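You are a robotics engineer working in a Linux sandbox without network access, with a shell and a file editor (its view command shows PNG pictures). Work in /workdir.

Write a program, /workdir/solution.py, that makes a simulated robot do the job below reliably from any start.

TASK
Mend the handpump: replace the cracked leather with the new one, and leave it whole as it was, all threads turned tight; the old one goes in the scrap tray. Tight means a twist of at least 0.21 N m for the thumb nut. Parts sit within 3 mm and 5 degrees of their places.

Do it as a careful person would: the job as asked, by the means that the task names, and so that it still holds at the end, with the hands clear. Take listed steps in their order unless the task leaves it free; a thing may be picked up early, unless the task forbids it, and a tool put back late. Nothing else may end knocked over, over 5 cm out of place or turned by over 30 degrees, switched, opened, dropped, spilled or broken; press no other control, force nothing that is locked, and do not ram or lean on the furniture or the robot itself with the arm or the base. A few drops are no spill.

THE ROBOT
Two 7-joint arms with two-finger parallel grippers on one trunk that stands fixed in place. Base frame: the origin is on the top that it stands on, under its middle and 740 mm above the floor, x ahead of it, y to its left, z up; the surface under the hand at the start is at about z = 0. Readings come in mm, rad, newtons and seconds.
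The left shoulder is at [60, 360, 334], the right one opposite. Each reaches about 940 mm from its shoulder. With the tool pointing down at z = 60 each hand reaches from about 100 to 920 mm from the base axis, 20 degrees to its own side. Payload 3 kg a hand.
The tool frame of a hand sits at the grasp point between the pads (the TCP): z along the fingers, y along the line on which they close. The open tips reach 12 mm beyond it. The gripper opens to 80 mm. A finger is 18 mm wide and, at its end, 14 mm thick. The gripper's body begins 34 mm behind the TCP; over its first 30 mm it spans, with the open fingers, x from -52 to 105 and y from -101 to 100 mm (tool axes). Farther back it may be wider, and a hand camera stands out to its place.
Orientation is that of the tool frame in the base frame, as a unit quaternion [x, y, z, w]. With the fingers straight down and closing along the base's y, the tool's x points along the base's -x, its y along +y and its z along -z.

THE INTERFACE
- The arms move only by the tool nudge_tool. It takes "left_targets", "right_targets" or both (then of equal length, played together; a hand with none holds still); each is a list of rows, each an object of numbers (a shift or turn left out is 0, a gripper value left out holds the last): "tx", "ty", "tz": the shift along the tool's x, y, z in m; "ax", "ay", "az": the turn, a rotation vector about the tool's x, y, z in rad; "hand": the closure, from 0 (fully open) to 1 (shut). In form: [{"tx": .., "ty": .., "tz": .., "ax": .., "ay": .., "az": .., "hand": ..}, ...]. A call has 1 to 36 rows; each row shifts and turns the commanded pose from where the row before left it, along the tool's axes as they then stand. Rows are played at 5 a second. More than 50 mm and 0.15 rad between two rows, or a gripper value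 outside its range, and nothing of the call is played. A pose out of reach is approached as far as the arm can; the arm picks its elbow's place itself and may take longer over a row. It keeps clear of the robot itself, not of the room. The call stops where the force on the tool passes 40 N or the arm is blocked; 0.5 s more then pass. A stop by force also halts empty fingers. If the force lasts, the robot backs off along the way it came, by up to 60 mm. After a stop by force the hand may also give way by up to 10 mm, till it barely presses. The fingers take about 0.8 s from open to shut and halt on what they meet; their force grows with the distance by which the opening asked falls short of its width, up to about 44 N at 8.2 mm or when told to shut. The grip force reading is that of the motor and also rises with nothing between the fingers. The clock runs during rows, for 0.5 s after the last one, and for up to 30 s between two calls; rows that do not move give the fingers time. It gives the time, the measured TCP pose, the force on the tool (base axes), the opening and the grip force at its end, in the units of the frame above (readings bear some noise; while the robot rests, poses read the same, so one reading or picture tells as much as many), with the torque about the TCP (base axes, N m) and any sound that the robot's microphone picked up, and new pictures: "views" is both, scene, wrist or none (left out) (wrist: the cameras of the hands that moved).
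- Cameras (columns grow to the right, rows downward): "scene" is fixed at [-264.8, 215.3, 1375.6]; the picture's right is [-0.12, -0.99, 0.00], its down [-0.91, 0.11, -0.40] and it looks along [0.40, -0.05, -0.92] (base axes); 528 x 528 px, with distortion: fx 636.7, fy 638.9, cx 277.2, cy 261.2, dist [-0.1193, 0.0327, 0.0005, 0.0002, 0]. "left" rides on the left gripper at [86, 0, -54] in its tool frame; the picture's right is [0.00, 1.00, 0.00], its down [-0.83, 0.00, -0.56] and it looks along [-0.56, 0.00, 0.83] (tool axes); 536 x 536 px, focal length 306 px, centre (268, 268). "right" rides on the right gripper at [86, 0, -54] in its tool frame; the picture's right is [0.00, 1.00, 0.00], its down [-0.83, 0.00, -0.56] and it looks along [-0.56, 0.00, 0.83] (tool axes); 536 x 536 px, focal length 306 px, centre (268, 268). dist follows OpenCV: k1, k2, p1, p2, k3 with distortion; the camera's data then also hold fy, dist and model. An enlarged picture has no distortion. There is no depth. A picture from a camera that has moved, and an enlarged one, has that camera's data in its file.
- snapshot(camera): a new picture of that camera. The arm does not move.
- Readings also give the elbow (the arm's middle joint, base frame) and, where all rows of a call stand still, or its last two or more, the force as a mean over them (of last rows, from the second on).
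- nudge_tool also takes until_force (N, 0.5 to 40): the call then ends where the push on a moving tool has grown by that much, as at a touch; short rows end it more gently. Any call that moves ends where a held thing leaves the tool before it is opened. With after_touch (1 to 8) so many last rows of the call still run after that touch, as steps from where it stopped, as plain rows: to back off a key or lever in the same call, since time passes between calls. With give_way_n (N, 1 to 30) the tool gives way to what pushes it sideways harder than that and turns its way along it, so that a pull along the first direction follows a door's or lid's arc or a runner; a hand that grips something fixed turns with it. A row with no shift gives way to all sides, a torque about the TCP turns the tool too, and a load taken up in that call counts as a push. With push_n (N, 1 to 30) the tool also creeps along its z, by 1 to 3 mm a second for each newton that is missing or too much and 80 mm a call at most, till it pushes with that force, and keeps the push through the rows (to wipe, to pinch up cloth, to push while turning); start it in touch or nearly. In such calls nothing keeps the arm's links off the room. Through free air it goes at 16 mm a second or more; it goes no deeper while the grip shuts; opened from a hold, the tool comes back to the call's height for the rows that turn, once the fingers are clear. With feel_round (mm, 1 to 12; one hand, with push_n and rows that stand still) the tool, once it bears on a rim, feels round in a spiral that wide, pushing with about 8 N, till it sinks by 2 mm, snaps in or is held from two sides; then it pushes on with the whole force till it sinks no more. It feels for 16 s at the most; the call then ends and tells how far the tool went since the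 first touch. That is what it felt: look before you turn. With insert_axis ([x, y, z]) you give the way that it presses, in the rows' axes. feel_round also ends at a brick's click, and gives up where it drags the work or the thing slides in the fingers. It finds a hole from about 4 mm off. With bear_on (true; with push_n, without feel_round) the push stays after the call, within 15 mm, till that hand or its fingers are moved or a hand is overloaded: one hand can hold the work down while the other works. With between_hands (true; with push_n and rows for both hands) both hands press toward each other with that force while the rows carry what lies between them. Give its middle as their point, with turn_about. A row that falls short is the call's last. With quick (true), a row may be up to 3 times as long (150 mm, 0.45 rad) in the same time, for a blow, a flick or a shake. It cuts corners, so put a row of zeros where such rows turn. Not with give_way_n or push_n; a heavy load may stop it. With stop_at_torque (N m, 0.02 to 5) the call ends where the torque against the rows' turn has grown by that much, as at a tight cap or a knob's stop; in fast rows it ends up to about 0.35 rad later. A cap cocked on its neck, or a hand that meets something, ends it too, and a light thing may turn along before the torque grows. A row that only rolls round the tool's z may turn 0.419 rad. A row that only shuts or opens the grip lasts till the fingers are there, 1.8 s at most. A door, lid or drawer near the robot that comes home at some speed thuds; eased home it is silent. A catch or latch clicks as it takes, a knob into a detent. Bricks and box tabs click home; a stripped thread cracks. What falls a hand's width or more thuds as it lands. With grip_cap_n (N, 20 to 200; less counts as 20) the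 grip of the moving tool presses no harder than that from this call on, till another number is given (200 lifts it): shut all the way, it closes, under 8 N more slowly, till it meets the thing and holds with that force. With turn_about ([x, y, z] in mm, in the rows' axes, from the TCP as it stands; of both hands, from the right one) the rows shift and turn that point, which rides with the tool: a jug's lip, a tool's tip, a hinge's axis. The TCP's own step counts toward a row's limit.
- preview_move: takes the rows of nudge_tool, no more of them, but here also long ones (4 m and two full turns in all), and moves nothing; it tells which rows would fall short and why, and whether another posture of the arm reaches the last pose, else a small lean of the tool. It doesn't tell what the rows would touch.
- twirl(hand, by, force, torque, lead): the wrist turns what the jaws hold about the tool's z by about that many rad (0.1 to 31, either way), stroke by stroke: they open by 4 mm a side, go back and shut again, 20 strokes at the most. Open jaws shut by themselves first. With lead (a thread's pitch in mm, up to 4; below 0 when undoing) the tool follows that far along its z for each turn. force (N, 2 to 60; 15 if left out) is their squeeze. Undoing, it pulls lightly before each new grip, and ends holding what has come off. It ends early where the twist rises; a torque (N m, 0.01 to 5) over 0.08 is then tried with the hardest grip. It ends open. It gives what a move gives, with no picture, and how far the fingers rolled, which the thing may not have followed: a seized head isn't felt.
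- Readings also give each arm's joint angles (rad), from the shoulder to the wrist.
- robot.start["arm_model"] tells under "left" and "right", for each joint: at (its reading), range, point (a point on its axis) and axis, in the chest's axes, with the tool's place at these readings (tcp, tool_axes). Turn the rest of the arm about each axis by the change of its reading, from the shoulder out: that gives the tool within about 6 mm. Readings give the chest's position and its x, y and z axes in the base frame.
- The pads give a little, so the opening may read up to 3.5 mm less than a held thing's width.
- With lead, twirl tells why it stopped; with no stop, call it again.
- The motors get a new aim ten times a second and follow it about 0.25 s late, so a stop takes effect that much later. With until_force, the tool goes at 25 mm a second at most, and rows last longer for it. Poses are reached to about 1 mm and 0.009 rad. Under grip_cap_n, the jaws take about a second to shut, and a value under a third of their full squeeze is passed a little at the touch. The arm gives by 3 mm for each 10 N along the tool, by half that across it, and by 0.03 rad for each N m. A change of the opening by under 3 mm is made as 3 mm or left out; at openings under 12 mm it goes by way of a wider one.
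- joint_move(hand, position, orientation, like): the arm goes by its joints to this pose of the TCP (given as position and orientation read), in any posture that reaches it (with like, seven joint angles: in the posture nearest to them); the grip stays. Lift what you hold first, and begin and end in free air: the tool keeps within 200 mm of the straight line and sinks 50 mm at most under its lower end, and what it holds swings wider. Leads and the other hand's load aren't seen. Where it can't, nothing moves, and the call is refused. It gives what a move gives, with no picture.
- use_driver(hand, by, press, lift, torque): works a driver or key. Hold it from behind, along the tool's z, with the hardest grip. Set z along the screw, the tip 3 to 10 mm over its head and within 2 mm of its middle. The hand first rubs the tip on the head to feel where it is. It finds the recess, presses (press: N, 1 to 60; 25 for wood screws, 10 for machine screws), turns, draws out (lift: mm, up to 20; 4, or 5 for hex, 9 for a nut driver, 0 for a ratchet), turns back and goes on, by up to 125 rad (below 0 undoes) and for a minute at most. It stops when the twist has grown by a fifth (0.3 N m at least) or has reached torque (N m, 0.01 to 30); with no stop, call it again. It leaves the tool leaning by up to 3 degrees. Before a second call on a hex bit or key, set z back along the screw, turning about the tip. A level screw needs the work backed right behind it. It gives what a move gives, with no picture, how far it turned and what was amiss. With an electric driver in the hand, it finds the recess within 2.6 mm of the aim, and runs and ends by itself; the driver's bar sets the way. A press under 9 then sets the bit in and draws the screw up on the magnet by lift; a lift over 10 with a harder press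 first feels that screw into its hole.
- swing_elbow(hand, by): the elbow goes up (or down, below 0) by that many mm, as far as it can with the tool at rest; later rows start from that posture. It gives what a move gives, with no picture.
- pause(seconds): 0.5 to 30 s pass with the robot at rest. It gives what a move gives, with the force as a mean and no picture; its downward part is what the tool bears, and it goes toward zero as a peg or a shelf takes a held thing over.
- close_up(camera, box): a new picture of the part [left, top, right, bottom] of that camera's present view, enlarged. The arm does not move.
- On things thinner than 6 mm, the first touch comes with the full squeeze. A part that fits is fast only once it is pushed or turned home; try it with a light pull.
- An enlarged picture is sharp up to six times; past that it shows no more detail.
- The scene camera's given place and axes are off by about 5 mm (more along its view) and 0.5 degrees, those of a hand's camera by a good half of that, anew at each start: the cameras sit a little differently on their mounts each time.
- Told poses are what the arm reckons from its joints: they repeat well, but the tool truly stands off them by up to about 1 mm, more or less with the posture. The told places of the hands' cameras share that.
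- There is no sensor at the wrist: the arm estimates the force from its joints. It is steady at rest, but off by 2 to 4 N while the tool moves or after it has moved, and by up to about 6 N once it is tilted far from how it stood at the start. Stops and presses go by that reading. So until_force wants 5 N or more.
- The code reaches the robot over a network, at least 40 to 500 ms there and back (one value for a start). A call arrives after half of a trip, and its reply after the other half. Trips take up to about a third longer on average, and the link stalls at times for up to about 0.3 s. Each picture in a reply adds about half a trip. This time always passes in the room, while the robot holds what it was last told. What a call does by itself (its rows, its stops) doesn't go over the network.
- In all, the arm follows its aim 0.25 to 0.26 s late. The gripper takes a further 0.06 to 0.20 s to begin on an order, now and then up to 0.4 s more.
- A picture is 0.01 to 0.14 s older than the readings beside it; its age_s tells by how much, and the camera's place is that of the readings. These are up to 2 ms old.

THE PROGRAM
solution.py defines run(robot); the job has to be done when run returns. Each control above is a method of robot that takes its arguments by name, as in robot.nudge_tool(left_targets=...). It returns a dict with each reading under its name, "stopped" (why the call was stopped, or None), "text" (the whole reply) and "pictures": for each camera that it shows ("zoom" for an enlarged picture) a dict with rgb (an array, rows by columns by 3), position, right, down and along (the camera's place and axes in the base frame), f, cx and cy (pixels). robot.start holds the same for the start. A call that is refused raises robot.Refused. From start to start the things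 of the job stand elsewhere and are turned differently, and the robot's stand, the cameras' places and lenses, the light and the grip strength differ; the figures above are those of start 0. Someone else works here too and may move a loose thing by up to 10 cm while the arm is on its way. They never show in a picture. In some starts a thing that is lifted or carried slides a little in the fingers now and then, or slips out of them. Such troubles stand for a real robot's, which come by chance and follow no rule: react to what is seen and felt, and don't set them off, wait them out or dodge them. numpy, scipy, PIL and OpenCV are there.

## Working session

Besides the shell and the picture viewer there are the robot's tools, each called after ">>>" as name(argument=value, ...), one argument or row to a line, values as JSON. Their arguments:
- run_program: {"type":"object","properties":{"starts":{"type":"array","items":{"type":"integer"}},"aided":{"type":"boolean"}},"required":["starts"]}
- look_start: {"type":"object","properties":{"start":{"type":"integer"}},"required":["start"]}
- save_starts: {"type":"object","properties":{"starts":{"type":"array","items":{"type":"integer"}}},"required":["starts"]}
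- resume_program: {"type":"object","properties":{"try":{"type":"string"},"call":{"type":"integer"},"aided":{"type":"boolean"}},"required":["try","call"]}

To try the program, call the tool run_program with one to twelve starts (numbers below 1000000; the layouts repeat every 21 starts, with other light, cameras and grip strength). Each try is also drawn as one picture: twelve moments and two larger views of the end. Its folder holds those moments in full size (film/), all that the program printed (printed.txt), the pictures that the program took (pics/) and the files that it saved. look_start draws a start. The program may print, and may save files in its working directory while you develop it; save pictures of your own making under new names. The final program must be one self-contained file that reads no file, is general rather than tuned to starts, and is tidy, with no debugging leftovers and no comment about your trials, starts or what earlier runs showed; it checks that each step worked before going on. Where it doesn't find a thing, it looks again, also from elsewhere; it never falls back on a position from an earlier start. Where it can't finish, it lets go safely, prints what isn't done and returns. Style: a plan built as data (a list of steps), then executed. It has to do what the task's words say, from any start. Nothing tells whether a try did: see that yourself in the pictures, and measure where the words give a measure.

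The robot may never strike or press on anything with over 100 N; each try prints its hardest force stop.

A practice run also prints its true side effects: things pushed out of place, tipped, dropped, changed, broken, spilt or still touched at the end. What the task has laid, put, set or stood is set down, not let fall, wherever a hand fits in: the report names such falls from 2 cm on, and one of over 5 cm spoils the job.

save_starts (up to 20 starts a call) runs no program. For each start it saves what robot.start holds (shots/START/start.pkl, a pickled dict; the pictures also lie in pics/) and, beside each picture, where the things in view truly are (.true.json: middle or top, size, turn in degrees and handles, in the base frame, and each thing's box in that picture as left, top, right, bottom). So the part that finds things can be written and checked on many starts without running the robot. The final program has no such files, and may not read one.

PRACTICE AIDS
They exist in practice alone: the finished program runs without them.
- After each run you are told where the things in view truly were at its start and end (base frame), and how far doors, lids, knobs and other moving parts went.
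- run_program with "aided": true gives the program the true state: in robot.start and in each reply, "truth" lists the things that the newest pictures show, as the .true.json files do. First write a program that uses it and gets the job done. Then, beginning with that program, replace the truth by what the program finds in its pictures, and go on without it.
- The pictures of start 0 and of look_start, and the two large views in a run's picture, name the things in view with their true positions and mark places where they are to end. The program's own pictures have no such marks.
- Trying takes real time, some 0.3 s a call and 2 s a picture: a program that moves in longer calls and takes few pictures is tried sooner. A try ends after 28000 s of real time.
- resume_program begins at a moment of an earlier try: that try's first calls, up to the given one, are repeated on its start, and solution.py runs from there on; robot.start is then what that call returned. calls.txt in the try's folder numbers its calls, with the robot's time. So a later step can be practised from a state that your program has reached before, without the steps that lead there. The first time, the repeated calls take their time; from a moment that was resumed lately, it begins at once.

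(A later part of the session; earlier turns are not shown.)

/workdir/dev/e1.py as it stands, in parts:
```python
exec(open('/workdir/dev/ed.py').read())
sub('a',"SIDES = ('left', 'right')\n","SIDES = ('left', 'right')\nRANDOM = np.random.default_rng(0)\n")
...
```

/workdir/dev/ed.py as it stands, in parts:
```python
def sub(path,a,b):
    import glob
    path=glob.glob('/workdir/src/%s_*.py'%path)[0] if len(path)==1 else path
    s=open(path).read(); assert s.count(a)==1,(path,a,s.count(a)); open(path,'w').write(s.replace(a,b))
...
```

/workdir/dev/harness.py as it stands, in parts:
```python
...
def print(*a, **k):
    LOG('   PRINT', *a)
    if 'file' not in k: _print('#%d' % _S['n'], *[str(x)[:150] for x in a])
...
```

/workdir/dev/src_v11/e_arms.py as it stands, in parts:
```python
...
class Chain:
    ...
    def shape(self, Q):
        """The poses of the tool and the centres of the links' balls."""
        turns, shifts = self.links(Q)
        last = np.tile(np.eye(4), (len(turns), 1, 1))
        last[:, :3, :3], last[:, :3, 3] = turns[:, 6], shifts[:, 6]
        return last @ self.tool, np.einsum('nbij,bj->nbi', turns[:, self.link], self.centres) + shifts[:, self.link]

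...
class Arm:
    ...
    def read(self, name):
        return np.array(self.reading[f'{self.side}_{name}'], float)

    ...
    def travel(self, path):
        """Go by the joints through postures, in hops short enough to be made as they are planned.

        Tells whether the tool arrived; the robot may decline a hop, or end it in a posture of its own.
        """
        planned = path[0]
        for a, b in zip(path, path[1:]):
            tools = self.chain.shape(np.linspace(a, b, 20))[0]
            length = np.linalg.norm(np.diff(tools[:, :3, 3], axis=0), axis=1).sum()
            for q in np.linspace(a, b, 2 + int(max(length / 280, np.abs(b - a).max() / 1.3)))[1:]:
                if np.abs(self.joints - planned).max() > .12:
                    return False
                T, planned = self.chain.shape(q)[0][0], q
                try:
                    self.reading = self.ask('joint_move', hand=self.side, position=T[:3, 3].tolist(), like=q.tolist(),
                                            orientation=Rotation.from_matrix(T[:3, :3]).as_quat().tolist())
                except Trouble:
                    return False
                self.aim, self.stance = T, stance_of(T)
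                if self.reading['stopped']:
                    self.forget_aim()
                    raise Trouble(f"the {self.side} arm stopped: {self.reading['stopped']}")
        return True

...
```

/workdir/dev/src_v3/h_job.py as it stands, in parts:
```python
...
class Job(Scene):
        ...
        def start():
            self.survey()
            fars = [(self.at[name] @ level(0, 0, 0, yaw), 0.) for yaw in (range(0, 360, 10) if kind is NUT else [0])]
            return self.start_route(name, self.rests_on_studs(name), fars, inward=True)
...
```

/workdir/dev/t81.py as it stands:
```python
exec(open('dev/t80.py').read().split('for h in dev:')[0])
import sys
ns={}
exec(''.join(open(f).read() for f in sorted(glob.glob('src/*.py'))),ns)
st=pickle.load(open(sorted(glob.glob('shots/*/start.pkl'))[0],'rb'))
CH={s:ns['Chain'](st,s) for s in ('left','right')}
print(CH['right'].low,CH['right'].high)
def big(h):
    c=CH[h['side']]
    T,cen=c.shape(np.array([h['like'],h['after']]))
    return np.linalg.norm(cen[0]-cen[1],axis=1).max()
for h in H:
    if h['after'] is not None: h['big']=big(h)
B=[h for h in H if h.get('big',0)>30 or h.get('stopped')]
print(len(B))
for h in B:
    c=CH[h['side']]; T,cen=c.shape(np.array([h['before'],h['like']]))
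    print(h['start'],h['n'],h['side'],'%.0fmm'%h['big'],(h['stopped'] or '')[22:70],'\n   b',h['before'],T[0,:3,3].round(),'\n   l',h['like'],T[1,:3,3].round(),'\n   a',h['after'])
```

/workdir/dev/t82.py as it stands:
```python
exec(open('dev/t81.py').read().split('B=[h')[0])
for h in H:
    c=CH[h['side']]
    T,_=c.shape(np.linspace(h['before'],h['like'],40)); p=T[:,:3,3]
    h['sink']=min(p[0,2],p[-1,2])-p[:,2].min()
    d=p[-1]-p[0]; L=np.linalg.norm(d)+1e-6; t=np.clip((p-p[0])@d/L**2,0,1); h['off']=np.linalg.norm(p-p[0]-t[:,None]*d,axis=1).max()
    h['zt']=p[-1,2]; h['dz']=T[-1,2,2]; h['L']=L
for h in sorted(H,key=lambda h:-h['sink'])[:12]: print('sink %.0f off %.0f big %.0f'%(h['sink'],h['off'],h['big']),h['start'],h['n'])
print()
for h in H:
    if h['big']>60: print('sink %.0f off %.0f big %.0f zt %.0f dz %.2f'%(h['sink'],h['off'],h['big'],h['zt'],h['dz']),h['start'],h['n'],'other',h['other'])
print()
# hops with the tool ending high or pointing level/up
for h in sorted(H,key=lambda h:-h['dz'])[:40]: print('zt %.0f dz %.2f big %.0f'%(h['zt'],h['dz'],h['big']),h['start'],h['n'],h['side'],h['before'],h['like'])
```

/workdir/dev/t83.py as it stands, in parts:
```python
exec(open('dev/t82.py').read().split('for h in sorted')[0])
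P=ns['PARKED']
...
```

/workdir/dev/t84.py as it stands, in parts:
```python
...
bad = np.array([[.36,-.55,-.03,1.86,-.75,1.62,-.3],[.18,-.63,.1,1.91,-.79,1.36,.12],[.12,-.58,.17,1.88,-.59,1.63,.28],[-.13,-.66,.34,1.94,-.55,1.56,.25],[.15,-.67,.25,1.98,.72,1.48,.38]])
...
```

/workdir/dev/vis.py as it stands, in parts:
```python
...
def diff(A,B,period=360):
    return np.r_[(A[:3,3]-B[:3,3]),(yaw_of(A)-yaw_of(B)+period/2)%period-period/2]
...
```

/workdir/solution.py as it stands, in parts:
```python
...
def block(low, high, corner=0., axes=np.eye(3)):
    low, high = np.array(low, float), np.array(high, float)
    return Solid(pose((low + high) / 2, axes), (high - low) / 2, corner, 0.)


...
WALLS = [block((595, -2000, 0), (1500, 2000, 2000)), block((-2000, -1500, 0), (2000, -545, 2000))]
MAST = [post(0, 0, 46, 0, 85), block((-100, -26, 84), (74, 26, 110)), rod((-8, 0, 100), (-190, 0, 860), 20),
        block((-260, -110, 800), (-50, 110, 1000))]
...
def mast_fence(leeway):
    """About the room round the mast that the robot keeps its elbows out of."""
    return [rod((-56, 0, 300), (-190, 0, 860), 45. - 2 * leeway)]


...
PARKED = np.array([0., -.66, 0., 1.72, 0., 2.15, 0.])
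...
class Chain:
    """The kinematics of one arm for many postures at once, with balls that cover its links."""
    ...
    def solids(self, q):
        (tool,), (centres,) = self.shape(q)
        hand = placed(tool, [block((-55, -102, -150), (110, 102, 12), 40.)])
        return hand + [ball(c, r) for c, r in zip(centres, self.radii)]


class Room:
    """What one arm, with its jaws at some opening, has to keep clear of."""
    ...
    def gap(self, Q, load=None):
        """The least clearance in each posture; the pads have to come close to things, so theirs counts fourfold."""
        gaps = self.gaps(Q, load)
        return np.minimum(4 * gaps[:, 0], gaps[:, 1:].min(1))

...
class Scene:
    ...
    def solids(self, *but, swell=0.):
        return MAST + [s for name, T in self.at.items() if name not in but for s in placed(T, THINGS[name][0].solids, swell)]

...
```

>>> run_program(
  starts=[164],
  aided=true,
)

```text
start 164: the program ran to its end; ended at 248 s after 109 calls; force stops 3, the hardest at 44 N; side effects: none; picture: runs/046_start164/film.png
truly, at the start (base frame, mm): new leather middle [7.0, -177.0, 11.0], turned -53.0 degrees; brass pump middle [147.0, -20.0, 156.0], turned -90.0 degrees; thumb nut middle [136.0, 42.0, 89.0], turned -90.0 degrees; thumb nut middle [136.0, -82.0, 89.0], turned -90.0 degrees; cracked leather middle [136.0, -20.0, 81.0], turned -90.0 degrees; scrap top [278.0, 275.0, 4.0], turned -79.0 degrees; pump leaflet middle [387.0, -370.0, 133.0], turned -99.0 degrees; scrap tray middle [278.0, 275.0, 16.0], turned -79.0 degrees
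truly, at the end (base frame, mm): new leather middle [7.0, -177.0, 11.0], turned -53.0 degrees; brass pump middle [147.0, -20.0, 156.0], turned -90.0 degrees; thumb nut middle [136.0, 42.0, 89.0], turned -90.0 degrees; thumb nut middle [136.0, -82.0, 89.0], turned -90.0 degrees; cracked leather middle [136.0, -20.0, 81.0], turned -90.0 degrees; scrap top [278.0, 275.0, 4.0], turned -79.0 degrees
reverse start off 0.01 dev 0.0 
b0 q1 -0.60 start off 0.02 dev 0.82 [ 0.58 -0.66 -0.45  1.81 -1.1   1.95 -0.09]
b0 q1 +0.50 start off 0.02 dev 1.02 [ 1.88 -0.72 -0.51  1.8  -1.19  2.06 -0.05]
b0 q7 -1.50 start off 0.03 dev 2.63 [-1.62  0.78  2.6   1.8  -1.27  2.15 -1.52]
b0 q7 -0.50 start off 1.83 dev 1.88 [-1.14  0.34  1.85  1.89 -0.95  2.07 -1.19]
b0 q7 +0.50 start off 0.01 dev 1.31 [ 1.67 -0.84 -0.56  1.78 -1.36  2.25  0.5 ]
b0 q7 +1.00 start off 0.01 dev 1.09 [ 1.45 -0.75 -0.53  1.8  -1.23  2.1   0.97]
b0 q2 +0.10 start off 0.00 dev 0.02 
b0 q2 +0.25 start off 0.01 dev 0.03 
b0 q2 +0.50 start off 0.02 dev 0.69 [ 0.03 -0.15 -0.01  1.73 -0.06  2.11 -0.02]
b0 q3 -0.30 start off 0.00 dev 0.02 
b0 q3 +0.30 start off 0.01 dev 0.41 [ 0.77 -0.51  0.03  1.84 -0.91  1.76 -0.2 ]
b0 q4 -0.20 start off 0.01 dev 0.04 
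b0 q4 +0.20 start off 0.00 dev 0.03 
refused it found no way there; nothing moved
b0 q5 -0.30 start off 0.01 dev None 
b0 q5 +0.30 start off 0.01 dev 0.03 
b0 q6 -0.20 start off 0.00 dev 1.4 [ 1.76 -0.89 -0.57  1.79 -1.49  2.13 -0.02]
b0 q6 +0.20 start off 0.00 dev 0.02 
reverse start off 0.02 dev 0.01 
b4 q1 -0.60 start off 0.03 dev 0.52 [ 0.07 -0.64 -0.04  2.01  0.45  1.33  0.58]
b4 q1 +0.50 start off 0.02 dev 0.53 [ 1.18 -0.64 -0.04  2.01  0.44  1.32  0.58]
b4 q7 -1.50 start off 0.03 dev 0.51 [ 0.66 -0.64 -0.03  2.01  0.45  1.33 -0.92]
b4 q7 -0.50 start off 0.01 dev 0.46 [ 0.61 -0.64 -0.    2.    0.48  1.34  0.05]
b4 q7 +0.50 start off 0.01 dev 0.46 [ 0.61 -0.64 -0.    2.01  0.48  1.34  1.05]
b4 q7 +1.00 start off 0.01 dev 0.45 [ 0.6  -0.64  0.    2.    0.48  1.35  1.55]
b4 q2 +0.10 start off 0.00 dev 0.0 
b4 q2 +0.25 start off 0.00 dev 0.02 
b4 q2 +0.50 start off 0.01 dev 0.06 
b4 q3 -0.30 start off 0.00 dev 0.89 [-0.74 -0.75  0.36  1.92  1.13  1.89  0.13]
b4 q3 +0.30 start off 0.01 dev 0.01 
refused it found no way there; nothing moved
b4 q4 -0.20 start off 0.01 dev None 
b4 q4 +0.20 start off 0.00 dev 0.01 
b4 q5 -0.30 start off 0.00 dev 0.01 
refused it found no way there; nothing moved
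b4 q5 +0.30 start off 0.01 dev None 
refused it found no way there; nothing moved
b4 q6 -0.20 start off 0.00 dev None 
b4 q6 +0.20 start off 0.00 dev 0.01
```

```bash
cd /workdir && cut -c1-160 runs/046_start164/printed.txt | head -60
```

```text
reverse start off 0.01 dev 0.0 
b0 q1 -0.60 start off 0.02 dev 0.82 [ 0.58 -0.66 -0.45  1.81 -1.1   1.95 -0.09]
b0 q1 +0.50 start off 0.02 dev 1.02 [ 1.88 -0.72 -0.51  1.8  -1.19  2.06 -0.05]
b0 q7 -1.50 start off 0.03 dev 2.63 [-1.62  0.78  2.6   1.8  -1.27  2.15 -1.52]
b0 q7 -0.50 start off 1.83 dev 1.88 [-1.14  0.34  1.85  1.89 -0.95  2.07 -1.19]
b0 q7 +0.50 start off 0.01 dev 1.31 [ 1.67 -0.84 -0.56  1.78 -1.36  2.25  0.5 ]
b0 q7 +1.00 start off 0.01 dev 1.09 [ 1.45 -0.75 -0.53  1.8  -1.23  2.1   0.97]
b0 q2 +0.10 start off 0.00 dev 0.02 
b0 q2 +0.25 start off 0.01 dev 0.03 
b0 q2 +0.50 start off 0.02 dev 0.69 [ 0.03 -0.15 -0.01  1.73 -0.06  2.11 -0.02]
b0 q3 -0.30 start off 0.00 dev 0.02 
b0 q3 +0.30 start off 0.01 dev 0.41 [ 0.77 -0.51  0.03  1.84 -0.91  1.76 -0.2 ]
b0 q4 -0.20 start off 0.01 dev 0.04 
b0 q4 +0.20 start off 0.00 dev 0.03 
refused it found no way there; nothing moved
b0 q5 -0.30 start off 0.01 dev None 
b0 q5 +0.30 start off 0.01 dev 0.03 
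b0 q6 -0.20 start off 0.00 dev 1.4 [ 1.76 -0.89 -0.57  1.79 -1.49  2.13 -0.02]
b0 q6 +0.20 start off 0.00 dev 0.02 
reverse start off 0.02 dev 0.01 
b4 q1 -0.60 start off 0.03 dev 0.52 [ 0.07 -0.64 -0.04  2.01  0.45  1.33  0.58]
b4 q1 +0.50 start off 0.02 dev 0.53 [ 1.18 -0.64 -0.04  2.01  0.44  1.32  0.58]
b4 q7 -1.50 start off 0.03 dev 0.51 [ 0.66 -0.64 -0.03  2.01  0.45  1.33 -0.92]
b4 q7 -0.50 start off 0.01 dev 0.46 [ 0.61 -0.64 -0.    2.    0.48  1.34  0.05]
b4 q7 +0.50 start off 0.01 dev 0.46 [ 0.61 -0.64 -0.    2.01  0.48  1.34  1.05]
b4 q7 +1.00 start off 0.01 dev 0.45 [ 0.6  -0.64  0.    2.    0.48  1.35  1.55]
b4 q2 +0.10 start off 0.00 dev 0.0 
b4 q2 +0.25 start off 0.00 dev 0.02 
b4 q2 +0.50 start off 0.01 dev 0.06 
b4 q3 -0.30 start off 0.00 dev 0.89 [-0.74 -0.75  0.36  1.92  1.13  1.89  0.13]
b4 q3 +0.30 start off 0.01 dev 0.01 
refused it found no way there; nothing moved
b4 q4 -0.20 start off 0.01 dev None 
b4 q4 +0.20 start off 0.00 dev 0.01 
b4 q5 -0.30 start off 0.00 dev 0.01 
refused it found no way there; nothing moved
b4 q5 +0.30 start off 0.01 dev None 
refused it found no way there; nothing moved
b4 q6 -0.20 start off 0.00 dev None 
b4 q6 +0.20 start off 0.00 dev 0.01 
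```

```bash
cd /workdir && cat > dev/t85.py <<'EOF'
exec(open('dev/t84.py').read().split("c=CH['left']")[0])
c=CH['left']
lab={0:{(1,.1):1,(1,.25):1,(2,-.3):1,(2,.3):0,(3,-.2):1,(3,.2):1,(4,-.3):0,(4,.3):1,(5,-.2):0,(5,.2):1},
     4:{(1,.1):1,(1,.25):1,(1,.5):1,(2,-.3):0,(2,.3):1,(3,-.2):0,(3,.2):1,(4,-.3):1,(4,.3):0,(5,-.2):0,(5,.2):1}}
E=[]
for i in lab:
    E.append(('rev',bad[i],P,1))
    for (j,o),ok in lab[i].items():
        d=np.eye(7)[j]*o; E.append(('b%d q%d %+.2f'%(i,j+1,o),P+d,bad[i]+d,ok))
for i,b in enumerate(bad):
    E+=[('b%d'%i,P,b,0),('b%d 1.25'%i,P,P+1.25*(b-P),0),('b%d .75'%i,P,P+.75*(b-P),1),('b%d half'%i,(P+b)/2,b,1)]
for q in ([1.77,-0.89,-0.57,1.78,-1.42,2.33,0.02],[1.64,-0.85,-0.48,1.84,-1.54,2.12,0.38],[1.66,-0.8,-0.54,1.78,-1.23,2.28,0.7],[.58,-.64,.02,2,.5,1.35,.54]): E.append(('alt',P,np.array(q),1))
def row(a,b):
    T,cen=c.shape(np.linspace(a,b,21)); z=T[:,2,3]; w=(T[:,:3,3]-210*T[:,:3,2])[:,2]; tilt=np.degrees(np.arccos(-T[:,2,2].clip(-1,1)))
    return z[-1]-z[0], z.min()-z[0], w[-1]-w[0], tilt[0],tilt[-1], z[0], z[2]-z[0], z[-1]-z[-3]
if __name__=='__main__':
  for t,a,b,ok in sorted(E,key=lambda e:(e[3],row(e[1],e[2])[0])): print(ok,'%-12s'%t,'dz %5.0f dip %5.0f dw %5.0f tilt %3.0f>%3.0f z0 %4.0f v0 %5.1f v1 %5.1f'%row(a,b))
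  for h in H:
    if h['big']<40:
        r=row(h['before'],h['like'])
        if r[4]-r[3]>22 and r[0]>-90: print('H','dz %5.0f dip %5.0f dw %5.0f tilt %3.0f>%3.0f z0 %4.0f v0 %5.1f v1 %5.1f'%r)
EOF
OMP_NUM_THREADS=1 python3 dev/t85.py | cut -c1-200
```

```text
2531 hops
0 refused 71 deviated 3 stopped
[-2.86 -1.35 -2.86  0.1  -2.86 -0.58 -3.65] [2.86 1.73 2.86 3.04 2.86 3.12 2.08]
0 b4 1.25      dz   -16 dip   -16 dw   -82 tilt   4> 47 z0  681 v0  -5.0 v1  -0.2
0 b4           dz   -16 dip   -16 dw   -58 tilt   4> 37 z0  681 v0  -4.1 v1   0.2
0 b4 q6 -0.20  dz    -5 dip    -7 dw   -63 tilt   8> 44 z0  700 v0  -2.4 v1   0.3
0 b2           dz     2 dip    -9 dw   -48 tilt   4> 40 z0  681 v0  -3.5 v1   3.2
0 b3           dz     4 dip    -7 dw   -59 tilt   4> 46 z0  681 v0  -3.3 v1   2.7
0 b4 q4 -0.20  dz     7 dip    -2 dw   -48 tilt   8> 43 z0  754 v0  -1.1 v1   2.0
0 b3 1.25      dz    10 dip    -7 dw   -87 tilt   4> 57 z0  681 v0  -3.9 v1   2.5
0 b2 1.25      dz    11 dip    -9 dw   -67 tilt   4> 51 z0  681 v0  -4.3 v1   4.3
0 b0           dz    12 dip    -7 dw   -44 tilt   4> 43 z0  681 v0  -3.4 v1   5.1
0 b4 q5 +0.30  dz    13 dip    -1 dw   -62 tilt  15> 53 z0  690 v0  -0.7 v1   1.8
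0 b0 q6 -0.20  dz    18 dip    -4 dw   -49 tilt   8> 48 z0  700 v0  -2.2 v1   4.7
0 b0 1.25      dz    26 dip    -7 dw   -62 tilt   4> 55 z0  681 v0  -4.1 v1   7.0
0 b4 q3 -0.30  dz    28 dip     0 dw   -35 tilt  12> 47 z0  670 v0   0.4 v1   4.0
0 b0 q3 +0.30  dz    36 dip    -0 dw   -40 tilt  12> 52 z0  670 v0  -0.3 v1   6.4
0 b0 q5 -0.30  dz    51 dip     0 dw   -46 tilt  15> 60 z0  690 v0   1.0 v1   7.6
0 b1           dz    65 dip    -1 dw   -27 tilt   4> 56 z0  681 v0  -0.9 v1  10.9
0 b1 1.25      dz    89 dip    -1 dw   -48 tilt   4> 70 z0  681 v0  -0.8 v1  11.4
1 b4 q3 +0.30  dz   -64 dip   -64 dw   -82 tilt  12> 27 z0  670 v0  -9.2 v1  -3.8
1 b4 q2 +0.50  dz   -53 dip   -53 dw   -68 tilt  33> 39 z0  524 v0 -10.4 v1  -1.8
1 b4 q5 -0.30  dz   -48 dip   -48 dw   -59 tilt  15> 24 z0  690 v0  -7.1 v1  -2.4
1 b4 q4 +0.20  dz   -40 dip   -40 dw   -67 tilt  15> 33 z0  607 v0  -7.0 v1  -1.8
1 b4 q2 +0.25  dz   -36 dip   -36 dw   -65 tilt  18> 36 z0  611 v0  -7.5 v1  -0.8
1 b0 q5 +0.30  dz   -30 dip   -32 dw   -46 tilt  15> 27 z0  690 v0  -7.5 v1   1.6
1 b4 q6 +0.20  dz   -30 dip   -30 dw   -55 tilt  15> 33 z0  671 v0  -5.9 v1  -0.4
1 b4 q2 +0.10  dz   -24 dip   -24 dw   -61 tilt  10> 36 z0  656 v0  -5.5 v1  -0.2
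1 b0 q2 +0.25  dz   -19 dip   -24 dw   -64 tilt  18> 43 z0  611 v0  -7.1 v1   2.1
1 b4 .75       dz   -16 dip   -16 dw   -39 tilt   4> 27 z0  681 v0  -3.1 v1  -0.3
1 alt          dz   -14 dip   -16 dw   -56 tilt   4> 37 z0  681 v0  -4.5 v1   0.8
1 b0 q3 -0.30  dz   -13 dip   -22 dw   -45 tilt  12> 34 z0  670 v0  -6.7 v1   3.7
1 rev          dz   -12 dip   -19 dw    44 tilt  43>  4 z0  694 v0  -5.1 v1   3.4
1 b0 q4 +0.20  dz    -7 dip   -16 dw   -53 tilt  15> 42 z0  607 v0  -5.7 v1   3.3
1 b2 .75       dz    -5 dip    -9 dw   -32 tilt   4> 30 z0  681 v0  -2.7 v1   1.5
1 b3 .75       dz    -2 dip    -7 dw   -37 tilt   4> 34 z0  681 v0  -2.5 v1   1.7
1 b4 half      dz    -2 dip    -2 dw   -35 tilt  17> 37 z0  667 v0  -0.6 v1   0.1
1 b0 q2 +0.10  dz    -0 dip   -13 dw   -52 tilt  10> 42 z0  656 v0  -4.9 v1   3.9
1 b0 .75       dz     1 dip    -7 dw   -30 tilt   4> 31 z0  681 v0  -2.6 v1   2.6
1 alt          dz     2 dip     0 dw   -46 tilt   4> 40 z0  681 v0   0.3 v1  -0.2
1 b0 q6 +0.20  dz     3 dip   -12 dw   -40 tilt  15> 41 z0  671 v0  -4.6 v1   5.0
1 b2 half      dz    11 dip     0 dw   -28 tilt  19> 40 z0  673 v0   0.3 v1   1.6
1 b3 half      dz    11 dip     0 dw   -38 tilt  22> 46 z0  675 v0   0.6 v1   1.4
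1 alt          dz    12 dip     0 dw   -44 tilt   4> 43 z0  681 v0   2.3 v1  -1.2
1 rev          dz    16 dip    -0 dw    58 tilt  37>  4 z0  665 v0  -0.2 v1   4.1
1 b0 half      dz    18 dip     0 dw   -26 tilt  20> 43 z0  675 v0   0.9 v1   2.6
1 b0 q4 -0.20  dz    31 dip    -1 dw   -33 tilt   8> 47 z0  754 v0  -0.9 v1   6.7
1 b1 .75       dz    38 dip    -1 dw   -14 tilt   4> 41 z0  681 v0  -0.9 v1   7.6
1 b1 half      dz    50 dip     0 dw   -21 tilt  26> 56 z0  696 v0   4.0 v1   5.4
1 alt          dz    64 dip     0 dw   -27 tilt   4> 56 z0  681 v0   1.3 v1   9.6
H dz    82 dip     0 dw    45 tilt   0> 34 z0  391 v0   4.7 v1  11.6
H dz    79 dip     0 dw    57 tilt   0> 27 z0  391 v0   6.8 v1   9.1
H dz   352 dip     0 dw   222 tilt  35> 78 z0  332 v0  25.6 v1  41.3
H dz   -46 dip   -46 dw   -83 tilt   4> 34 z0  681 v0  -6.7 v1  -2.9
H dz   -53 dip   -53 dw  -138 tilt  34> 65 z0  634 v0  -2.9 v1  -9.5
H dz   235 dip     0 dw   162 tilt  49> 72 z0  344 v0  23.2 v1  18.9
H dz   -24 dip   -25 dw   -86 tilt   4> 45 z0  682 v0  -6.5 v1   0.2
H dz   -63 dip   -63 dw  -167 tilt  45> 78 z0  658 v0  -0.1 v1 -15.2
H dz   186 dip     0 dw   119 tilt  38> 62 z0  246 v0  14.2 v1  22.6
H dz   151 dip     0 dw   101 tilt  24> 48 z0  158 v0  11.9 v1  18.2
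H dz   164 dip     0 dw    95 tilt  29> 57 z0  194 v0  12.4 v1  19.5
H dz    90 dip     0 dw    19 tilt  39> 64 z0  337 v0   6.6 v1  10.9
H dz   -49 dip   -49 dw   -70 tilt   4> 26 z0  681 v0  -4.0 v1  -6.0
H dz    93 dip     0 dw   -22 tilt  43> 79 z0  692 v0  11.4 v1   5.4
H dz   -40 dip   -40 dw  -131 tilt  79>104 z0  785 v0   2.4 v1 -11.1
H dz   171 dip     0 dw   123 tilt  25> 48 z0   81 v0  13.5 v1  19.3
H dz    21 dip     0 dw   -53 tilt  36> 63 z0  146 v0   0.2 v1   3.9
H dz   -27 dip   -27 dw   -62 tilt   4> 33 z0  681 v0  -4.9 v1  -1.0
H dz   -26 dip   -26 dw  -112 tilt  33> 65 z0  654 v0  -0.8 v1  -6.1
H dz   -89 dip   -89 dw  -171 tilt  49> 75 z0  582 v0  -9.2 v1  -8.2
H dz   112 dip     0 dw    75 tilt   0> 34 z0  361 v0   9.0 v1  13.3
H dz   154 dip     0 dw    75 tilt  43> 69 z0  272 v0  13.5 v1  17.2
H dz   223 dip     0 dw   103 tilt  55> 90 z0  221 v0  20.0 v1  23.5
H dz    97 dip     0 dw    29 tilt  44> 67 z0  310 v0   6.5 v1  12.2
H dz    20 dip    -1 dw   -24 tilt  10> 39 z0  404 v0  -0.8 v1   5.0
H dz    67 dip     0 dw   -28 tilt  31> 66 z0   98 v0   2.9 v1  10.2
H dz   -58 dip   -58 dw  -113 tilt   4> 43 z0  681 v0  -8.5 v1  -4.9
H dz   154 dip     0 dw   108 tilt  12> 40 z0   88 v0  10.7 v1  19.7
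H dz   231 dip     0 dw   146 tilt  40> 69 z0  242 v0  20.4 v1  25.1
H dz   248 dip     0 dw   151 tilt  69> 96 z0  473 v0  25.3 v1  23.4
H dz   205 dip     0 dw   104 tilt  31> 68 z0  207 v0  15.3 v1  25.7
H dz   110 dip     0 dw    88 tilt   0> 26 z0  354 v0   8.8 v1  13.2
H dz   113 dip     0 dw    82 tilt  11> 34 z0   96 v0   9.9 v1  12.5
H dz   131 dip     0 dw    71 tilt  34> 57 z0  209 v0  12.7 v1  13.2
H dz    70 dip     0 dw   -16 tilt  40> 69 z0  157 v0   4.1 v1  10.0
H dz   132 dip     0 dw    16 tilt  69>101 z0  227 v0  10.5 v1  15.4
H dz   135 dip     0 dw    98 tilt   0> 34 z0  338 v0  10.1 v1  16.7
H dz   156 dip     0 dw   135 tilt   0> 26 z0   89 v0  14.2 v1  16.9
H dz   -72 dip   -72 dw  -141 tilt  27> 56 z0  504 v0  -1.4 v1 -15.3
H dz   220 dip     0 dw   146 tilt  36> 63 z0  225 v0  17.7 v1  25.1
H dz   184 dip     0 dw   144 tilt   0> 36 z0   89 v0   8.7 v1  26.1
H dz    96 dip     0 dw    60 tilt   4> 35 z0  682 v0   6.3 v1  12.4
H dz   136 dip     0 dw    27 tilt  34> 72 z0  779 v0  12.8 v1  13.7
H dz   -67 dip   -67 dw  -155 tilt  21> 59 z0  565 v0 -12.0 v1  -0.7
H dz    42 dip     0 dw   -62 tilt  59> 89 z0  499 v0   0.6 v1   6.6
H dz   185 dip     0 dw   126 tilt  28> 53 z0  182 v0  14.3 v1  22.3
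H dz   246 dip     0 dw   158 tilt  53> 80 z0  367 v0  22.8 v1  25.7
H dz   193 dip     0 dw   114 tilt  44> 70 z0  254 v0  16.0 v1  22.0
H dz    96 dip     0 dw    48 tilt  21> 45 z0  512 v0  11.8 v1   8.7
H dz    56 dip     0 dw    20 tilt   0> 34 z0  416 v0   2.8 v1   8.6
H dz   -73 dip   -73 dw  -115 tilt  15> 40 z0  213 v0  -9.7 v1  -4.7
H dz   179 dip     0 dw   136 tilt  19> 42 z0  266 v0  18.3 v1  17.2
H dz   152 dip     0 dw   115 tilt  12> 37 z0  298 v0  13.0 v1  17.6
H dz   -82 dip   -82 dw  -110 tilt   4> 30 z0  682 v0  -9.0 v1  -7.2
H dz   -71 dip   -71 dw  -150 tilt  30> 60 z0  600 v0  -7.1 v1  -8.0
H dz   -87 dip   -87 dw  -153 tilt  22> 52 z0  593 v0  -9.6 v1  -8.2
H dz    91 dip     0 dw    25 tilt  27> 55 z0  101 v0   5.6 v1  12.1
H dz   205 dip     0 dw   149 tilt  20> 48 z0  557 v0  21.9 v1  18.5
H dz   -12 dip   -13 dw   -39 tilt   6> 30 z0  664 v0  -3.4 v1   0.6
H dz     4 dip     0 dw   -71 tilt  30> 59 z0  653 v0   0.7 v1  -0.9
H dz   186 dip     0 dw   117 tilt  45> 68 z0  261 v0  19.0 v1  17.9
H dz   275 dip     0 dw   167 tilt  68> 98 z0  448 v0  28.0 v1  25.7
H dz   207 dip     0 dw   115 tilt  98>125 z0  724 v0  25.8 v1  14.6
H dz    40 dip     0 dw    -1 tilt   4> 37 z0  681 v0   0.7 v1   6.6
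H dz    53 dip     0 dw   -54 tilt  37> 73 z0  720 v0   6.9 v1   2.0
H dz   222 dip     0 dw   157 tilt  25> 53 z0   82 v0  19.3 v1  23.2
```

```bash
cd /workdir && cat > dev/t86.py <<'EOF'
exec(open('dev/t82.py').read().split('for h in sorted')[0])
import re
TT={}
for s in set(h['start'] for h in H):
    for l in open('runs/044_start%d/log.txt'%s):
        m=re.match(r'#(\d+) (\w+) \S+ t([\d.]+)',l)
        if m: TT[s,int(m[1])]=(m[2],float(m[3]))
L=[]
for a,h in zip(H,H[1:]):
    if a['start']==h['start'] and a['n']+1==h['n'] and a['side']==h['side'] and not h['stopped']:
        h['dt']=TT[h['start'],h['n']][1]-TT[h['start'],a['n']][1]; h['dq']=np.abs(h['after']-h['before']); L.append(h)
from scipy.optimize import least_squares
starts=sorted(set(h['start'] for h in L))
def model(p,h): return p[8+starts.index(h['start'])]+max((h['dq']*p[:7]).max(),h['L']*p[7]/1000)
r=least_squares(lambda p:[model(p,h)-h['dt'] for h in L],[1.5]*7+[4]+[1.1]*len(starts),loss='cauchy',f_scale=.1); print(r.x)
res=np.array([h['dt']-model(r.x,h) for h in L]); print(len(L),np.percentile(res,[1,10,50,90,95,99]))
for i in np.argsort(-res)[:25]:
    h=L[i]; print('%.1f dt %.1f'%(res[i],h['dt']),h['start'],h['n'],'sink %.0f off %.0f L %.0f'%(h['sink'],h['off'],h['L']),h['before'],h['like'])
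print([ (round(res[i],1),round(h['sink'])) for i,h in enumerate(L) if h['sink']>5])
EOF
OMP_NUM_THREADS=1 python3 dev/t86.py | cut -c1-200
```

```text
2531 hops
0 refused 71 deviated 3 stopped
[-2.86 -1.35 -2.86  0.1  -2.86 -0.58 -3.65] [2.86 1.73 2.86 3.04 2.86 3.12 2.08]
[1.63 1.63 1.56 1.56 1.31 1.31 1.31 2.13 0.83 1.17 0.84 1.14 0.84 0.87 0.85 0.88]
2203 [-0.15 -0.08  0.01  0.71  0.77  1.79]
6.3 dt 8.0 175 422 sink 0 off 7 L 96 [-0.62 -0.02  2.31  2.89  2.39 -0.13 -1.76] [-0.43  0.43  2.05  2.77  2.58 -0.41 -2.  ]
5.1 dt 6.9 175 221 sink 0 off 27 L 268 [ 2.06 -0.08 -1.09  2.06 -2.65  0.18 -2.16] [ 2.35 -0.18 -1.67  2.47 -2.22 -0.26 -2.64]
4.8 dt 6.3 175 224 sink 0 off 5 L 57 [ 2.4   0.31 -1.29  2.75 -2.7  -0.3  -2.15] [ 1.96 -0.1  -1.35  2.82 -2.43 -0.21 -1.8 ]
4.7 dt 6.4 175 439 sink 0 off 18 L 222 [-0.24 -0.04  2.09  2.9   2.38 -0.14 -1.58] [-0.25 -0.32  1.55  2.75  2.28 -0.19 -1.07]
3.9 dt 5.0 175 423 sink 0 off 3 L 83 [-0.41  0.47  2.06  2.79  2.48 -0.42 -1.88] [-0.54  0.57  2.04  2.75  2.26 -0.33 -1.68]
3.5 dt 4.4 169 198 sink 0 off 0 L 11 [ 1.66  0.46 -0.18  2.21  0.36  0.33 -0.51] [ 1.65  0.45 -0.19  2.21  0.38  0.32 -0.47]
2.7 dt 4.4 164 202 sink 0 off 4 L 123 [ 1.27  0.51  0.21  2.09 -2.54 -0.2  -1.1 ] [ 1.17  0.18  0.21  2.26 -2.53 -0.15 -1.19]
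2.5 dt 4.3 164 227 sink 0 off 8 L 170 [1.32 0.37 0.32 2.38 1.08 0.24 1.24] [0.93 0.12 0.43 2.41 1.09 0.42 1.34]
2.4 dt 3.8 164 143 sink 0 off 1 L 57 [ 0.85 -0.25  0.83  2.8   2.66 -0.18 -2.02] [ 0.8  -0.27  0.76  2.77  2.56 -0.26 -1.97]
2.4 dt 3.8 164 306 sink 0 off 1 L 50 [ 0.92 -0.24  0.81  2.82  2.52 -0.18 -1.85] [ 0.86 -0.17  0.71  2.77  2.47 -0.27 -1.97]
2.4 dt 3.6 164 116 sink 0 off 0 L 9 [ 0.89 -0.24  0.84  2.82  2.53 -0.18 -1.85] [ 0.89 -0.24  0.8   2.81  2.54 -0.17 -1.86]
2.3 dt 3.8 164 134 sink 0 off 6 L 154 [ 0.64 -0.47  0.55  2.47  2.08 -0.1  -2.29] [ 0.62 -0.35  0.62  2.62  2.2  -0.18 -2.23]
2.3 dt 3.2 179 73 sink 0 off 0 L 23 [ 1.36  0.07 -0.35  2.83  0.29  0.91  0.07] [ 1.31  0.02 -0.33  2.8   0.28  0.97  0.07]
2.3 dt 3.5 164 137 sink 0 off 0 L 23 [ 0.92 -0.22  0.78  2.81  2.49 -0.17 -1.87] [ 0.88 -0.2   0.73  2.8   2.5  -0.19 -1.91]
2.3 dt 3.7 164 129 sink 0 off 1 L 51 [ 0.93 -0.25  0.75  2.8   2.47 -0.24 -1.87] [ 0.9  -0.24  0.61  2.76  2.42 -0.26 -2.03]
2.2 dt 3.1 163 79 sink 0 off 0 L 21 [ 0.58  0.15  0.96  2.8  -0.33  0.95  0.05] [ 0.52  0.14  0.95  2.8  -0.33  0.98  0.03]
2.1 dt 4.0 164 196 sink 0 off 15 L 197 [ 1.76 -0.89 -0.57  1.78 -1.41  2.33  0.02] [ 1.62 -0.63 -0.45  1.89 -1.69  1.8  -0.24]
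1.9 dt 4.2 175 217 sink 3 off 22 L 120 [ 2.25  0.29 -1.41  2.66 -2.68 -0.27 -2.12] [ 1.38 -0.13 -0.79  2.63 -2.4  -0.16 -2.63]
1.9 dt 4.0 168 413 sink 0 off 14 L 204 [ 1.14  0.05 -0.    2.78  0.39  0.72  0.28] [ 0.56 -0.26  0.25  2.67 -0.18  1.22  0.05]
1.9 dt 3.6 169 257 sink 0 off 11 L 214 [-0.42  0.19  0.41  2.75  0.22  0.98  0.17] [-0.24 -0.37  0.23  2.7  -0.34  1.35  0.26]
1.8 dt 3.1 164 127 sink 0 off 0 L 19 [ 0.87 -0.4   0.5   2.8   2.42 -0.17 -2.01] [ 0.83 -0.35  0.57  2.77  2.48 -0.18 -2.05]
1.8 dt 3.0 175 436 sink 0 off 4 L 128 [-0.58  0.5   2.14  2.53  2.15 -0.24 -1.13] [-0.6   0.52  2.22  2.75  2.23 -0.27 -1.15]
1.8 dt 2.7 163 265 sink 0 off 0 L 12 [ 0.26 -0.35  1.02  2.81  1.21  0.76 -2.18] [ 0.22 -0.35  1.01  2.8   1.2   0.78 -2.19]
1.7 dt 3.1 164 239 sink 0 off 2 L 95 [1.34 0.37 0.31 2.38 1.06 0.26 1.25] [1.32 0.26 0.21 2.38 1.14 0.24 1.3 ]
1.6 dt 3.0 165 308 sink 0 off 12 L 222 [-1.36  0.17  2.12  2.79 -2.23 -0.21  1.45] [-1.53  0.12  2.11  2.44 -2.25 -0.22  1.31]
[(np.float64(-0.1), 11), (np.float64(0.0), 7), (np.float64(-0.0), 16), (np.float64(-0.0), 7), (np.float64(0.2), 12), (np.float64(0.4), 71), (np.float64(0.1), 15), (np.float64(-0.0), 11), (np.float64(-
```

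```bash
cd /workdir && cat dev/ed.py && cat > /tmp/ed1.py <<'EOF'
exec(open('dev/ed.py').read())
sub('e','''            length = np.linalg.norm(np.diff(tools[:, :3, 3], axis=0), axis=1).sum()
            for q in np.linspace(a, b, 2 + int(max(length / 280, np.abs(b - a).max() / 1.3)))[1:]:
''','''            swing, length = np.linalg.norm(np.diff(tools[:, :3, 2:], axis=0), axis=1).sum(0)
            for q in np.linspace(a, b, 2 + int(max(length / 280, swing / .35, np.abs(b - a).max() / 1.3)))[1:]:
''')
EOF
python3 /tmp/ed1.py; cat src/d_*.py | sed -n 1,200p
```

```text
def sub(path,a,b):
    import glob
    path=glob.glob('/workdir/src/%s_*.py'%path)[0] if len(path)==1 else path
    s=open(path).read(); assert s.count(a)==1,(path,a,s.count(a)); open(path,'w').write(s.replace(a,b))
def cut(path,a,b,new):
    "replace from the start of a up to the start of b"
    import glob
    path=glob.glob('/workdir/src/%s_*.py'%path)[0] if len(path)==1 else path
    s=open(path).read(); assert s.count(a)==1,(path,a,s.count(a)); i=s.index(a); k=s.index(b,i+1) if b else len(s); open(path,'w').write(s[:i]+new+s[k:])


# -------------------------------------------------------------------------------------- the things

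# Each thing has its origin under its middle.  The x of the base, the pump and the leathers runs
# from stud to stud; their y points to the pump's lever and to the hinge of the leather's flap.
STUDS = (-62., 62.)
LEATHER_SEAT, PUMP_SEAT, NUT_SEAT, STUD_TOP, TRAY_FLOOR = 70., 74., 79., 95., 4.
THREAD = 7.5
PLATE = hull([(62, 0, 15.5), (0, 0, 30), (-62, 0, 15.5), (0, 0, 30)], 6.)
FLANGE = hull([(61.9, 0, 15.1), (0, 0, 30.2), (-61.9, 0, 15.1), (0, 0, 30.2)], 4.5)
BOARD = rectangle(100, 60, 2., 10.)
TRAY_RIM = rectangle(100, 55, 9., 10.)
SHEET = pose((0, -29, 132), turn('x', -27))

# solids: what it fills; balls: the same for a carried thing; period: the turn that leaves its
# outline the same; margin: how far on either side of an edge the coarse search compares colours.
Kind = namedtuple('Kind', 'edges solids balls period margin', defaults=((), (), 180., 6.))


def about(kind, pivot):
    """The same kind of thing with its origin at `pivot`."""
    back = inverse(pivot)

    def edges(eye):
        rows = kind.edges(apply(pivot, eye))
        return np.c_[apply(back, rows[:, :3]), rows[:, 3:6] @ pivot[:3, :3], rows[:, 6:9] @ pivot[:3, :3], rows[:, 9]]
    return Kind(edges, placed(back, kind.solids))


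def narrowing(width):
    """The share by which all of a leather narrows between jaws that hold its knob at this width."""
    return max(0., 1 - width / 21.1)


def squashed(leather, width):
    """A leather as it looks in jaws that close along y."""
    scale = np.array([1, 1 - narrowing(width), 1])

    def edges(eye):
        rows = leather.edges(eye / scale)
        return edge_rows(rows[:, :3] * scale, rows[:, 3:6], rows[:, 6:9], ANY)
    return Kind(edges, leather.solids[-1:])


def lying(tilt):
    """The pose of a nut that is tipped over by an angle, with its head over the origin."""
    axes = turn('y', tilt)
    return pose((-14 * axes[0, 2], 0, -(np.array([(9, 0, 0), (14, 0, 7), (14, 0, 21)]) @ axes[2]).min()), axes)


def footing(T):
    """The level pose under a nut that lies at T."""
    return T @ inverse(lying(tilt_of(T)))


def edgewise(tilt):
    """The pose of a leather that stands on one long edge."""
    return pose(30 * np.sin(np.radians(tilt)) * UP, turn('x', tilt))


def plate_solids(low, high):
    flank = [Solid(level(i * 28.9, j * 8.2, (low + high) / 2, -i * j * 13.5), np.array([31, 14, (high - low) / 2]), 0., 0.)
             for i in (1, -1) for j in (1, -1)]
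    return flank + [block((-77.5, -15.5, low), (77.5, 15.5, high), 15.5), post(0, 0, 30, low, high)]


def base_edges(eye):
    bolts = [silhouette(circle(i * 88, j * 47.5, 4.6, 8), 24, 28, eye, DARK) for i in (1, -1) for j in (1, -1)]
    studs = [flanks((x, 0, 81), (x, 0, 92), 4., eye, ANY) for x in STUDS]
    return np.concatenate([silhouette(BOARD, 0, 22, eye, WARM), *bolts, *studs])


def pump_edges(eye):
    holes = [hole(x, 4.4, 5 * (eye[2] > 0), ANY) for x in STUDS]
    return np.concatenate([silhouette(FLANGE, 0, 5.1, eye, BRASS), *holes,
                           silhouette(circle(0, 0, 26.2, 24), 105.5, 116.6, eye, BRASS),
                           flanks((0, 0, 15), (0, 0, 90), 22.1, eye, BRASS, 10),
                           flanks((0, 0, 145), (0, 48, 149.6), 3.9, eye, ANY),
                           flanks((0, 56, 150.3), (0, 97, 154.3), 7.6, eye, ANY),
                           flanks((0, -30, 88.4), (0, -62, 89.7), 7.6, eye, BRASS)])


def leather_edges(tone):
    def edges(eye):
        holes = [hole(x, 5., 4 * (eye[2] > 0), ANY) for x in STUDS]
        return np.concatenate([silhouette(PLATE, 0, 4, eye, tone), *holes,
                               silhouette(circle(0, 0, 11., 16), 4, 21, eye, ANY, (False, True))])
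    return edges


def hinge_side(view, T):
    """Above 0 if a leather's flap has its hinge toward y: the dark cut is then on the other side."""
    darkness = []
    for middle in (90, 270):
        points, normals = circle(0, 0, 19.7, 12, middle - 24, middle + 24)
        line = apply(T, points[:, None] + np.linspace(-4, 4, 33)[:, None] * normals[:, None] + 4 * UP)
        seen = view.sees(line[:, 16] + UP, placed(T, LEATHER_SOLIDS))
        profile = bilinear(view.channels[..., 0].copy(), view.project(line))[seen]
        darkness.append(np.median(np.median(profile, 1) - profile.min(1)) if seen.sum() > 3 else .2)
    return darkness[1] - darkness[0]


def nut_edges(eye):
    """The collar's end shows against the bench, but not against the head, which has the same shade."""
    head, collar = circle(0, 0, 14.1, 28), circle(0, 0, 9., 18)
    end = silhouette(collar, 0, 7, eye, ANY, (True, False))
    behind = end[:, :2] + 7 * (end[:, :2] - eye[:2]) / max(-eye[2], 1e-3)
    rows = [silhouette(head, 7, 21, eye, DARK), flanks((0, 0, 9), (0, 0, 19), 14.4, eye, DARK, 5),
            end[np.linalg.norm(behind, axis=1) > 14.5], flanks((0, 0, 1.5), (0, 0, 5.5), 9., eye, ANY, 3)]
    if eye[2] > 21:
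        rows += [near_rim(head, 21, eye), hole(0, 4.2, 21, ANY)]
    if eye[2] < 0:
        rows += [near_rim(head, 7, eye), near_rim(collar, 7, eye), near_rim(collar, 0, eye), hole(0, 5.3, 0, ANY)]
    return np.concatenate(rows)


def tray_edges(eye):
    return silhouette(TRAY_RIM, 0, 32, eye, RED)


def leaflet_edges(_):
    """Three sides of the sheet, and the outlines of three boards that are printed on it."""
    lines = [(LIGHT, (-210, 149), (-210, -149), (210, -149), (210, 149)),
             (DARK, (77, -52), (77, -124), (192, -124), (192, -52), (77, -52)),
             (DARK, (-192, 53), (-106, 22), (-71, 50)), (DARK, (-44, -114), (18, -135), (43, -113))]
    rows = []
    for tone, *corners in lines:
        corners = apply(SHEET, [(x, 0, z) for x, z in corners])
        for a, b in zip(corners, corners[1:]):
            rows.append(segment(a, b, np.cross(SHEET[:3, 1], b - a), tone, int(np.linalg.norm(b - a) / 12) + 3)[1:-1])
    return np.concatenate(rows)


def finger_edges(width):
    def edges(_):
        rows = []
        for s in (1, -1):
            def at(x, y, z):
                return x, s * (width / 2 + y), z
            rows += [segment(at(9, 2.5, 8.3), at(9, 8, 8.3), (1, 0, 1), ANY),
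                     segment(at(-9, 2, -6.15), at(-9, 8, -6.15), (-1, 0, -1), ANY),
                     segment(at(9, 9, 6.5), at(9, 9, -4.5), (0, s, 0), DARK, 12),
                     segment(at(6, 8.3, -6.3), at(-7, 8.3, -6.3), (0, s, 0), DARK, 12),
                     segment(at(9, 14.15, 6.5), at(9, 14.15, -4.5), (0, s, 0), ANY)]
        return np.concatenate(rows)
    return edges


def hand_solids(width):
    """What of a hand stands in its own camera's way."""
    half = width / 2
    pads = [block((-9.5, s * (half + 7) - 7.7, -7), (9.5, s * (half + 7) + 7.7, 9)) for s in (1, -1)]
    fingers = [rod((0, s * (half + 11), -6), (0, s * (half + 34), -40), 12.5) for s in (1, -1)]
    return pads + fingers + [block((-22, -100, -90), (20, 100, -36))]


PLATE_BALLS = [(x, 0, 6, r) for x, r in ((-62, 18), (-35, 24), (0, 31), (35, 24), (62, 18))]
PUMP_BRASS = np.concatenate([PLATE[0][::5] * .85 + 3 * UP, circle(0, 0, 21, 6)[0] + 111 * UP, [(0, y, 89) for y in (-38, -52, -66)],
                             *[circle(0, 0, 16, 4)[0] + z * UP for z in (25, 55, 85)]])
LEATHER_FACES = np.eye(4), pose(4 * UP, turn('x', 180))
LEATHER_TIPS = np.r_[PLATE[0][::3], circle(0, 0, 11, 6)[0] + 22 * UP]
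LEATHER_SOLIDS = plate_solids(0, 4) + [post(0, 0, 11, 4, 22)]

BASE = Kind(base_edges, [block((-100, -60, 0), (100, 60, 24.5)), post(0, 0, 36, 22, 34), post(0, 0, 25, 24, 62),
                         *plate_solids(60, 70), *[post(x, 0, 4, 70, STUD_TOP) for x in STUDS]], margin=8.)
PUMP = Kind(pump_edges,
            plate_solids(0, 5) + [post(0, 0, 22.5, 5, 105), post(0, 0, 26.3, 104, 117), post(0, 0, 18, 117, 124),
                                  block((-5, -8, 115), (5, 24, 148)), rod((0, -8, 144), (0, 54, 150), 4.),
                                  rod((0, 52, 150), (0, 101, 155), 8.), rod((0, 0, 89), (0, -74, 90), 8.),
                                  rod((0, -66, 90), (0, -73, 60), 8.5)],
            PLATE_BALLS + [(0, 0, z, 29) for z in (35, 70, 105)] + [(0, y, 140 + .15 * y, 16) for y in (0, 30, 60, 90)]
            + [(0, -45, 86, 14), (0, -70, 76, 20)], 360.)
NEW_LEATHER = Kind(leather_edges(WARM), LEATHER_SOLIDS, PLATE_BALLS)
OLD_LEATHER = Kind(leather_edges(DARK), LEATHER_SOLIDS, PLATE_BALLS)
NUT = Kind(nut_edges, [post(0, 0, 9, 0, 7), post(0, 0, 14, 7, 21)], [(0, 0, 11, 18)], 1., 5.)
ASSEMBLY = [BASE, about(PUMP, level(0, 0, -PUMP_SEAT)), *[about(NUT, level(x, 0, -NUT_SEAT)) for x in STUDS]]
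HANDPUMP = Kind(lambda eye: np.concatenate([part.edges(eye) for part in ASSEMBLY]),
                [s for part in ASSEMBLY for s in part.solids], period=360., margin=7.)
TRAY = Kind(tray_edges, [block((-100, -55, 0), (100, 55, TRAY_FLOOR), 9.)]
            + [block((-95, s * 53.5 - 1.5, 0), (95, s * 53.5 + 1.5, 32)) for s in (1, -1)]
            + [block((s * 98.5 - 1.5, -50, 0), (s * 98.5 + 1.5, 50, 32)) for s in (1, -1)], margin=8.)
LEAFLET = Kind(leaflet_edges, [*placed(SHEET, [block((-210, 1, -149), (210, 4, 149))]), block((-210, -25, 0), (210, 97, 130))],
               period=360., margin=9.)

BENCH = block((-2000, -2000, -500), (2000, 2000, 0))
WALLS = [block((595, -2000, 0), (1500, 2000, 2000)), block((-2000, -1500, 0), (2000, -545, 2000))]
MAST = [post(0, 0, 46, 0, 85), block((-100, -26, 84), (74, 26, 110)), rod((-8, 0, 100), (-190, 0, 860), 20),
        block((-260, -110, 800), (-50, 110, 1000))]


def foot_solids(y):
    return [block((-95, y - 97, 0), (134, y + 97, 25), 45), block((-85, y - 80, 0), (128, y + 80, 90), 55),
            post(60, y, 62, 0, 300)]


def mast_fence(leeway):
    """About the room round the mast that the robot keeps its elbows out of."""
    return [rod((-56, 0, 300), (-190, 0, 860), 45. - 2 * leeway)]
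```

```bash
cd /workdir && python3 - <<'EOF'
import glob
src=''.join(open(f).read() for f in sorted(glob.glob('/workdir/src/*.py')))
src+='''
def run(robot):
    import pickle
    c = Chain(robot.start, 'left'); cr = Chain(robot.start, 'right')
    rng = np.random.default_rng(int(abs(robot.start['left_position'][0]) * 10))
    def hop(q, side='left', c=c):
        T = c.shape(np.array(q))[0][0]
        try:
            r = robot.joint_move(hand=side, position=T[:3, 3].tolist(), like=list(map(float, q)), orientation=Rotation.from_matrix(T[:3, :3]).as_quat().tolist())
        except robot.Refused as e:
            return None, None
        return np.array(r[side + '_joint angles']), r
    hop(PARKED, 'right', cr)
    room = Room(c, [block((-2000, -2000, -500), (2000, 2000, 270)), *WALLS, *MAST, *mast_fence(0), *cr.solids(PARKED)], 80., 0)
    q, r = hop(PARKED); out = []
    for k in range(700):
        limit = rng.choice([.35, .35, .5, .65, .8])
        for tries in range(500):
            d = rng.normal(0, 1, 7) * [.5, .25, .5, .3, 1, 1, .7] + .3 * (PARKED - q)
            for it in range(4):
                T = c.shape(np.linspace(q, q + d, 20))[0]
                swing, length = np.linalg.norm(np.diff(T[:, :3, 2:], axis=0), axis=1).sum(0)
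                d = d / max(length / 280, swing / limit, np.abs(d).max() / 1.3)
            dz = T[-1, 2, 3] - T[0, 2, 3]
            if (abs(dz) < 60 or k % 4 == 0) and swing > .9 * limit and T[-1, 2, 2] < -.2 and room.gap(np.linspace(q, q + d, 15)[1:]).min() > 5: break
        else:
            q, r = hop(PARKED); continue
        q2, r = hop(q + d)
        out.append(dict(before=q, like=q + d, after=q2, swing=swing, length=length, stopped=r and r['stopped']))
        if q2 is not None: q = q2
        if q2 is not None and np.abs(q2 - out[-1]['like']).max() > .3 or rng.random() < .15:
            for t in range(3):
                for x in np.linspace(q, PARKED, 2 + int(np.abs(q - PARKED).max() / .7))[1:]:
                    q2, r = hop(x)
                    if q2 is not None: q = q2
                if np.abs(q - PARKED).max() < .1: break
        pickle.dump(out, open('hops.pkl', 'wb'))
'''
open('/workdir/solution.py','w').write(src)
EOF
```

```text
(no output)
```

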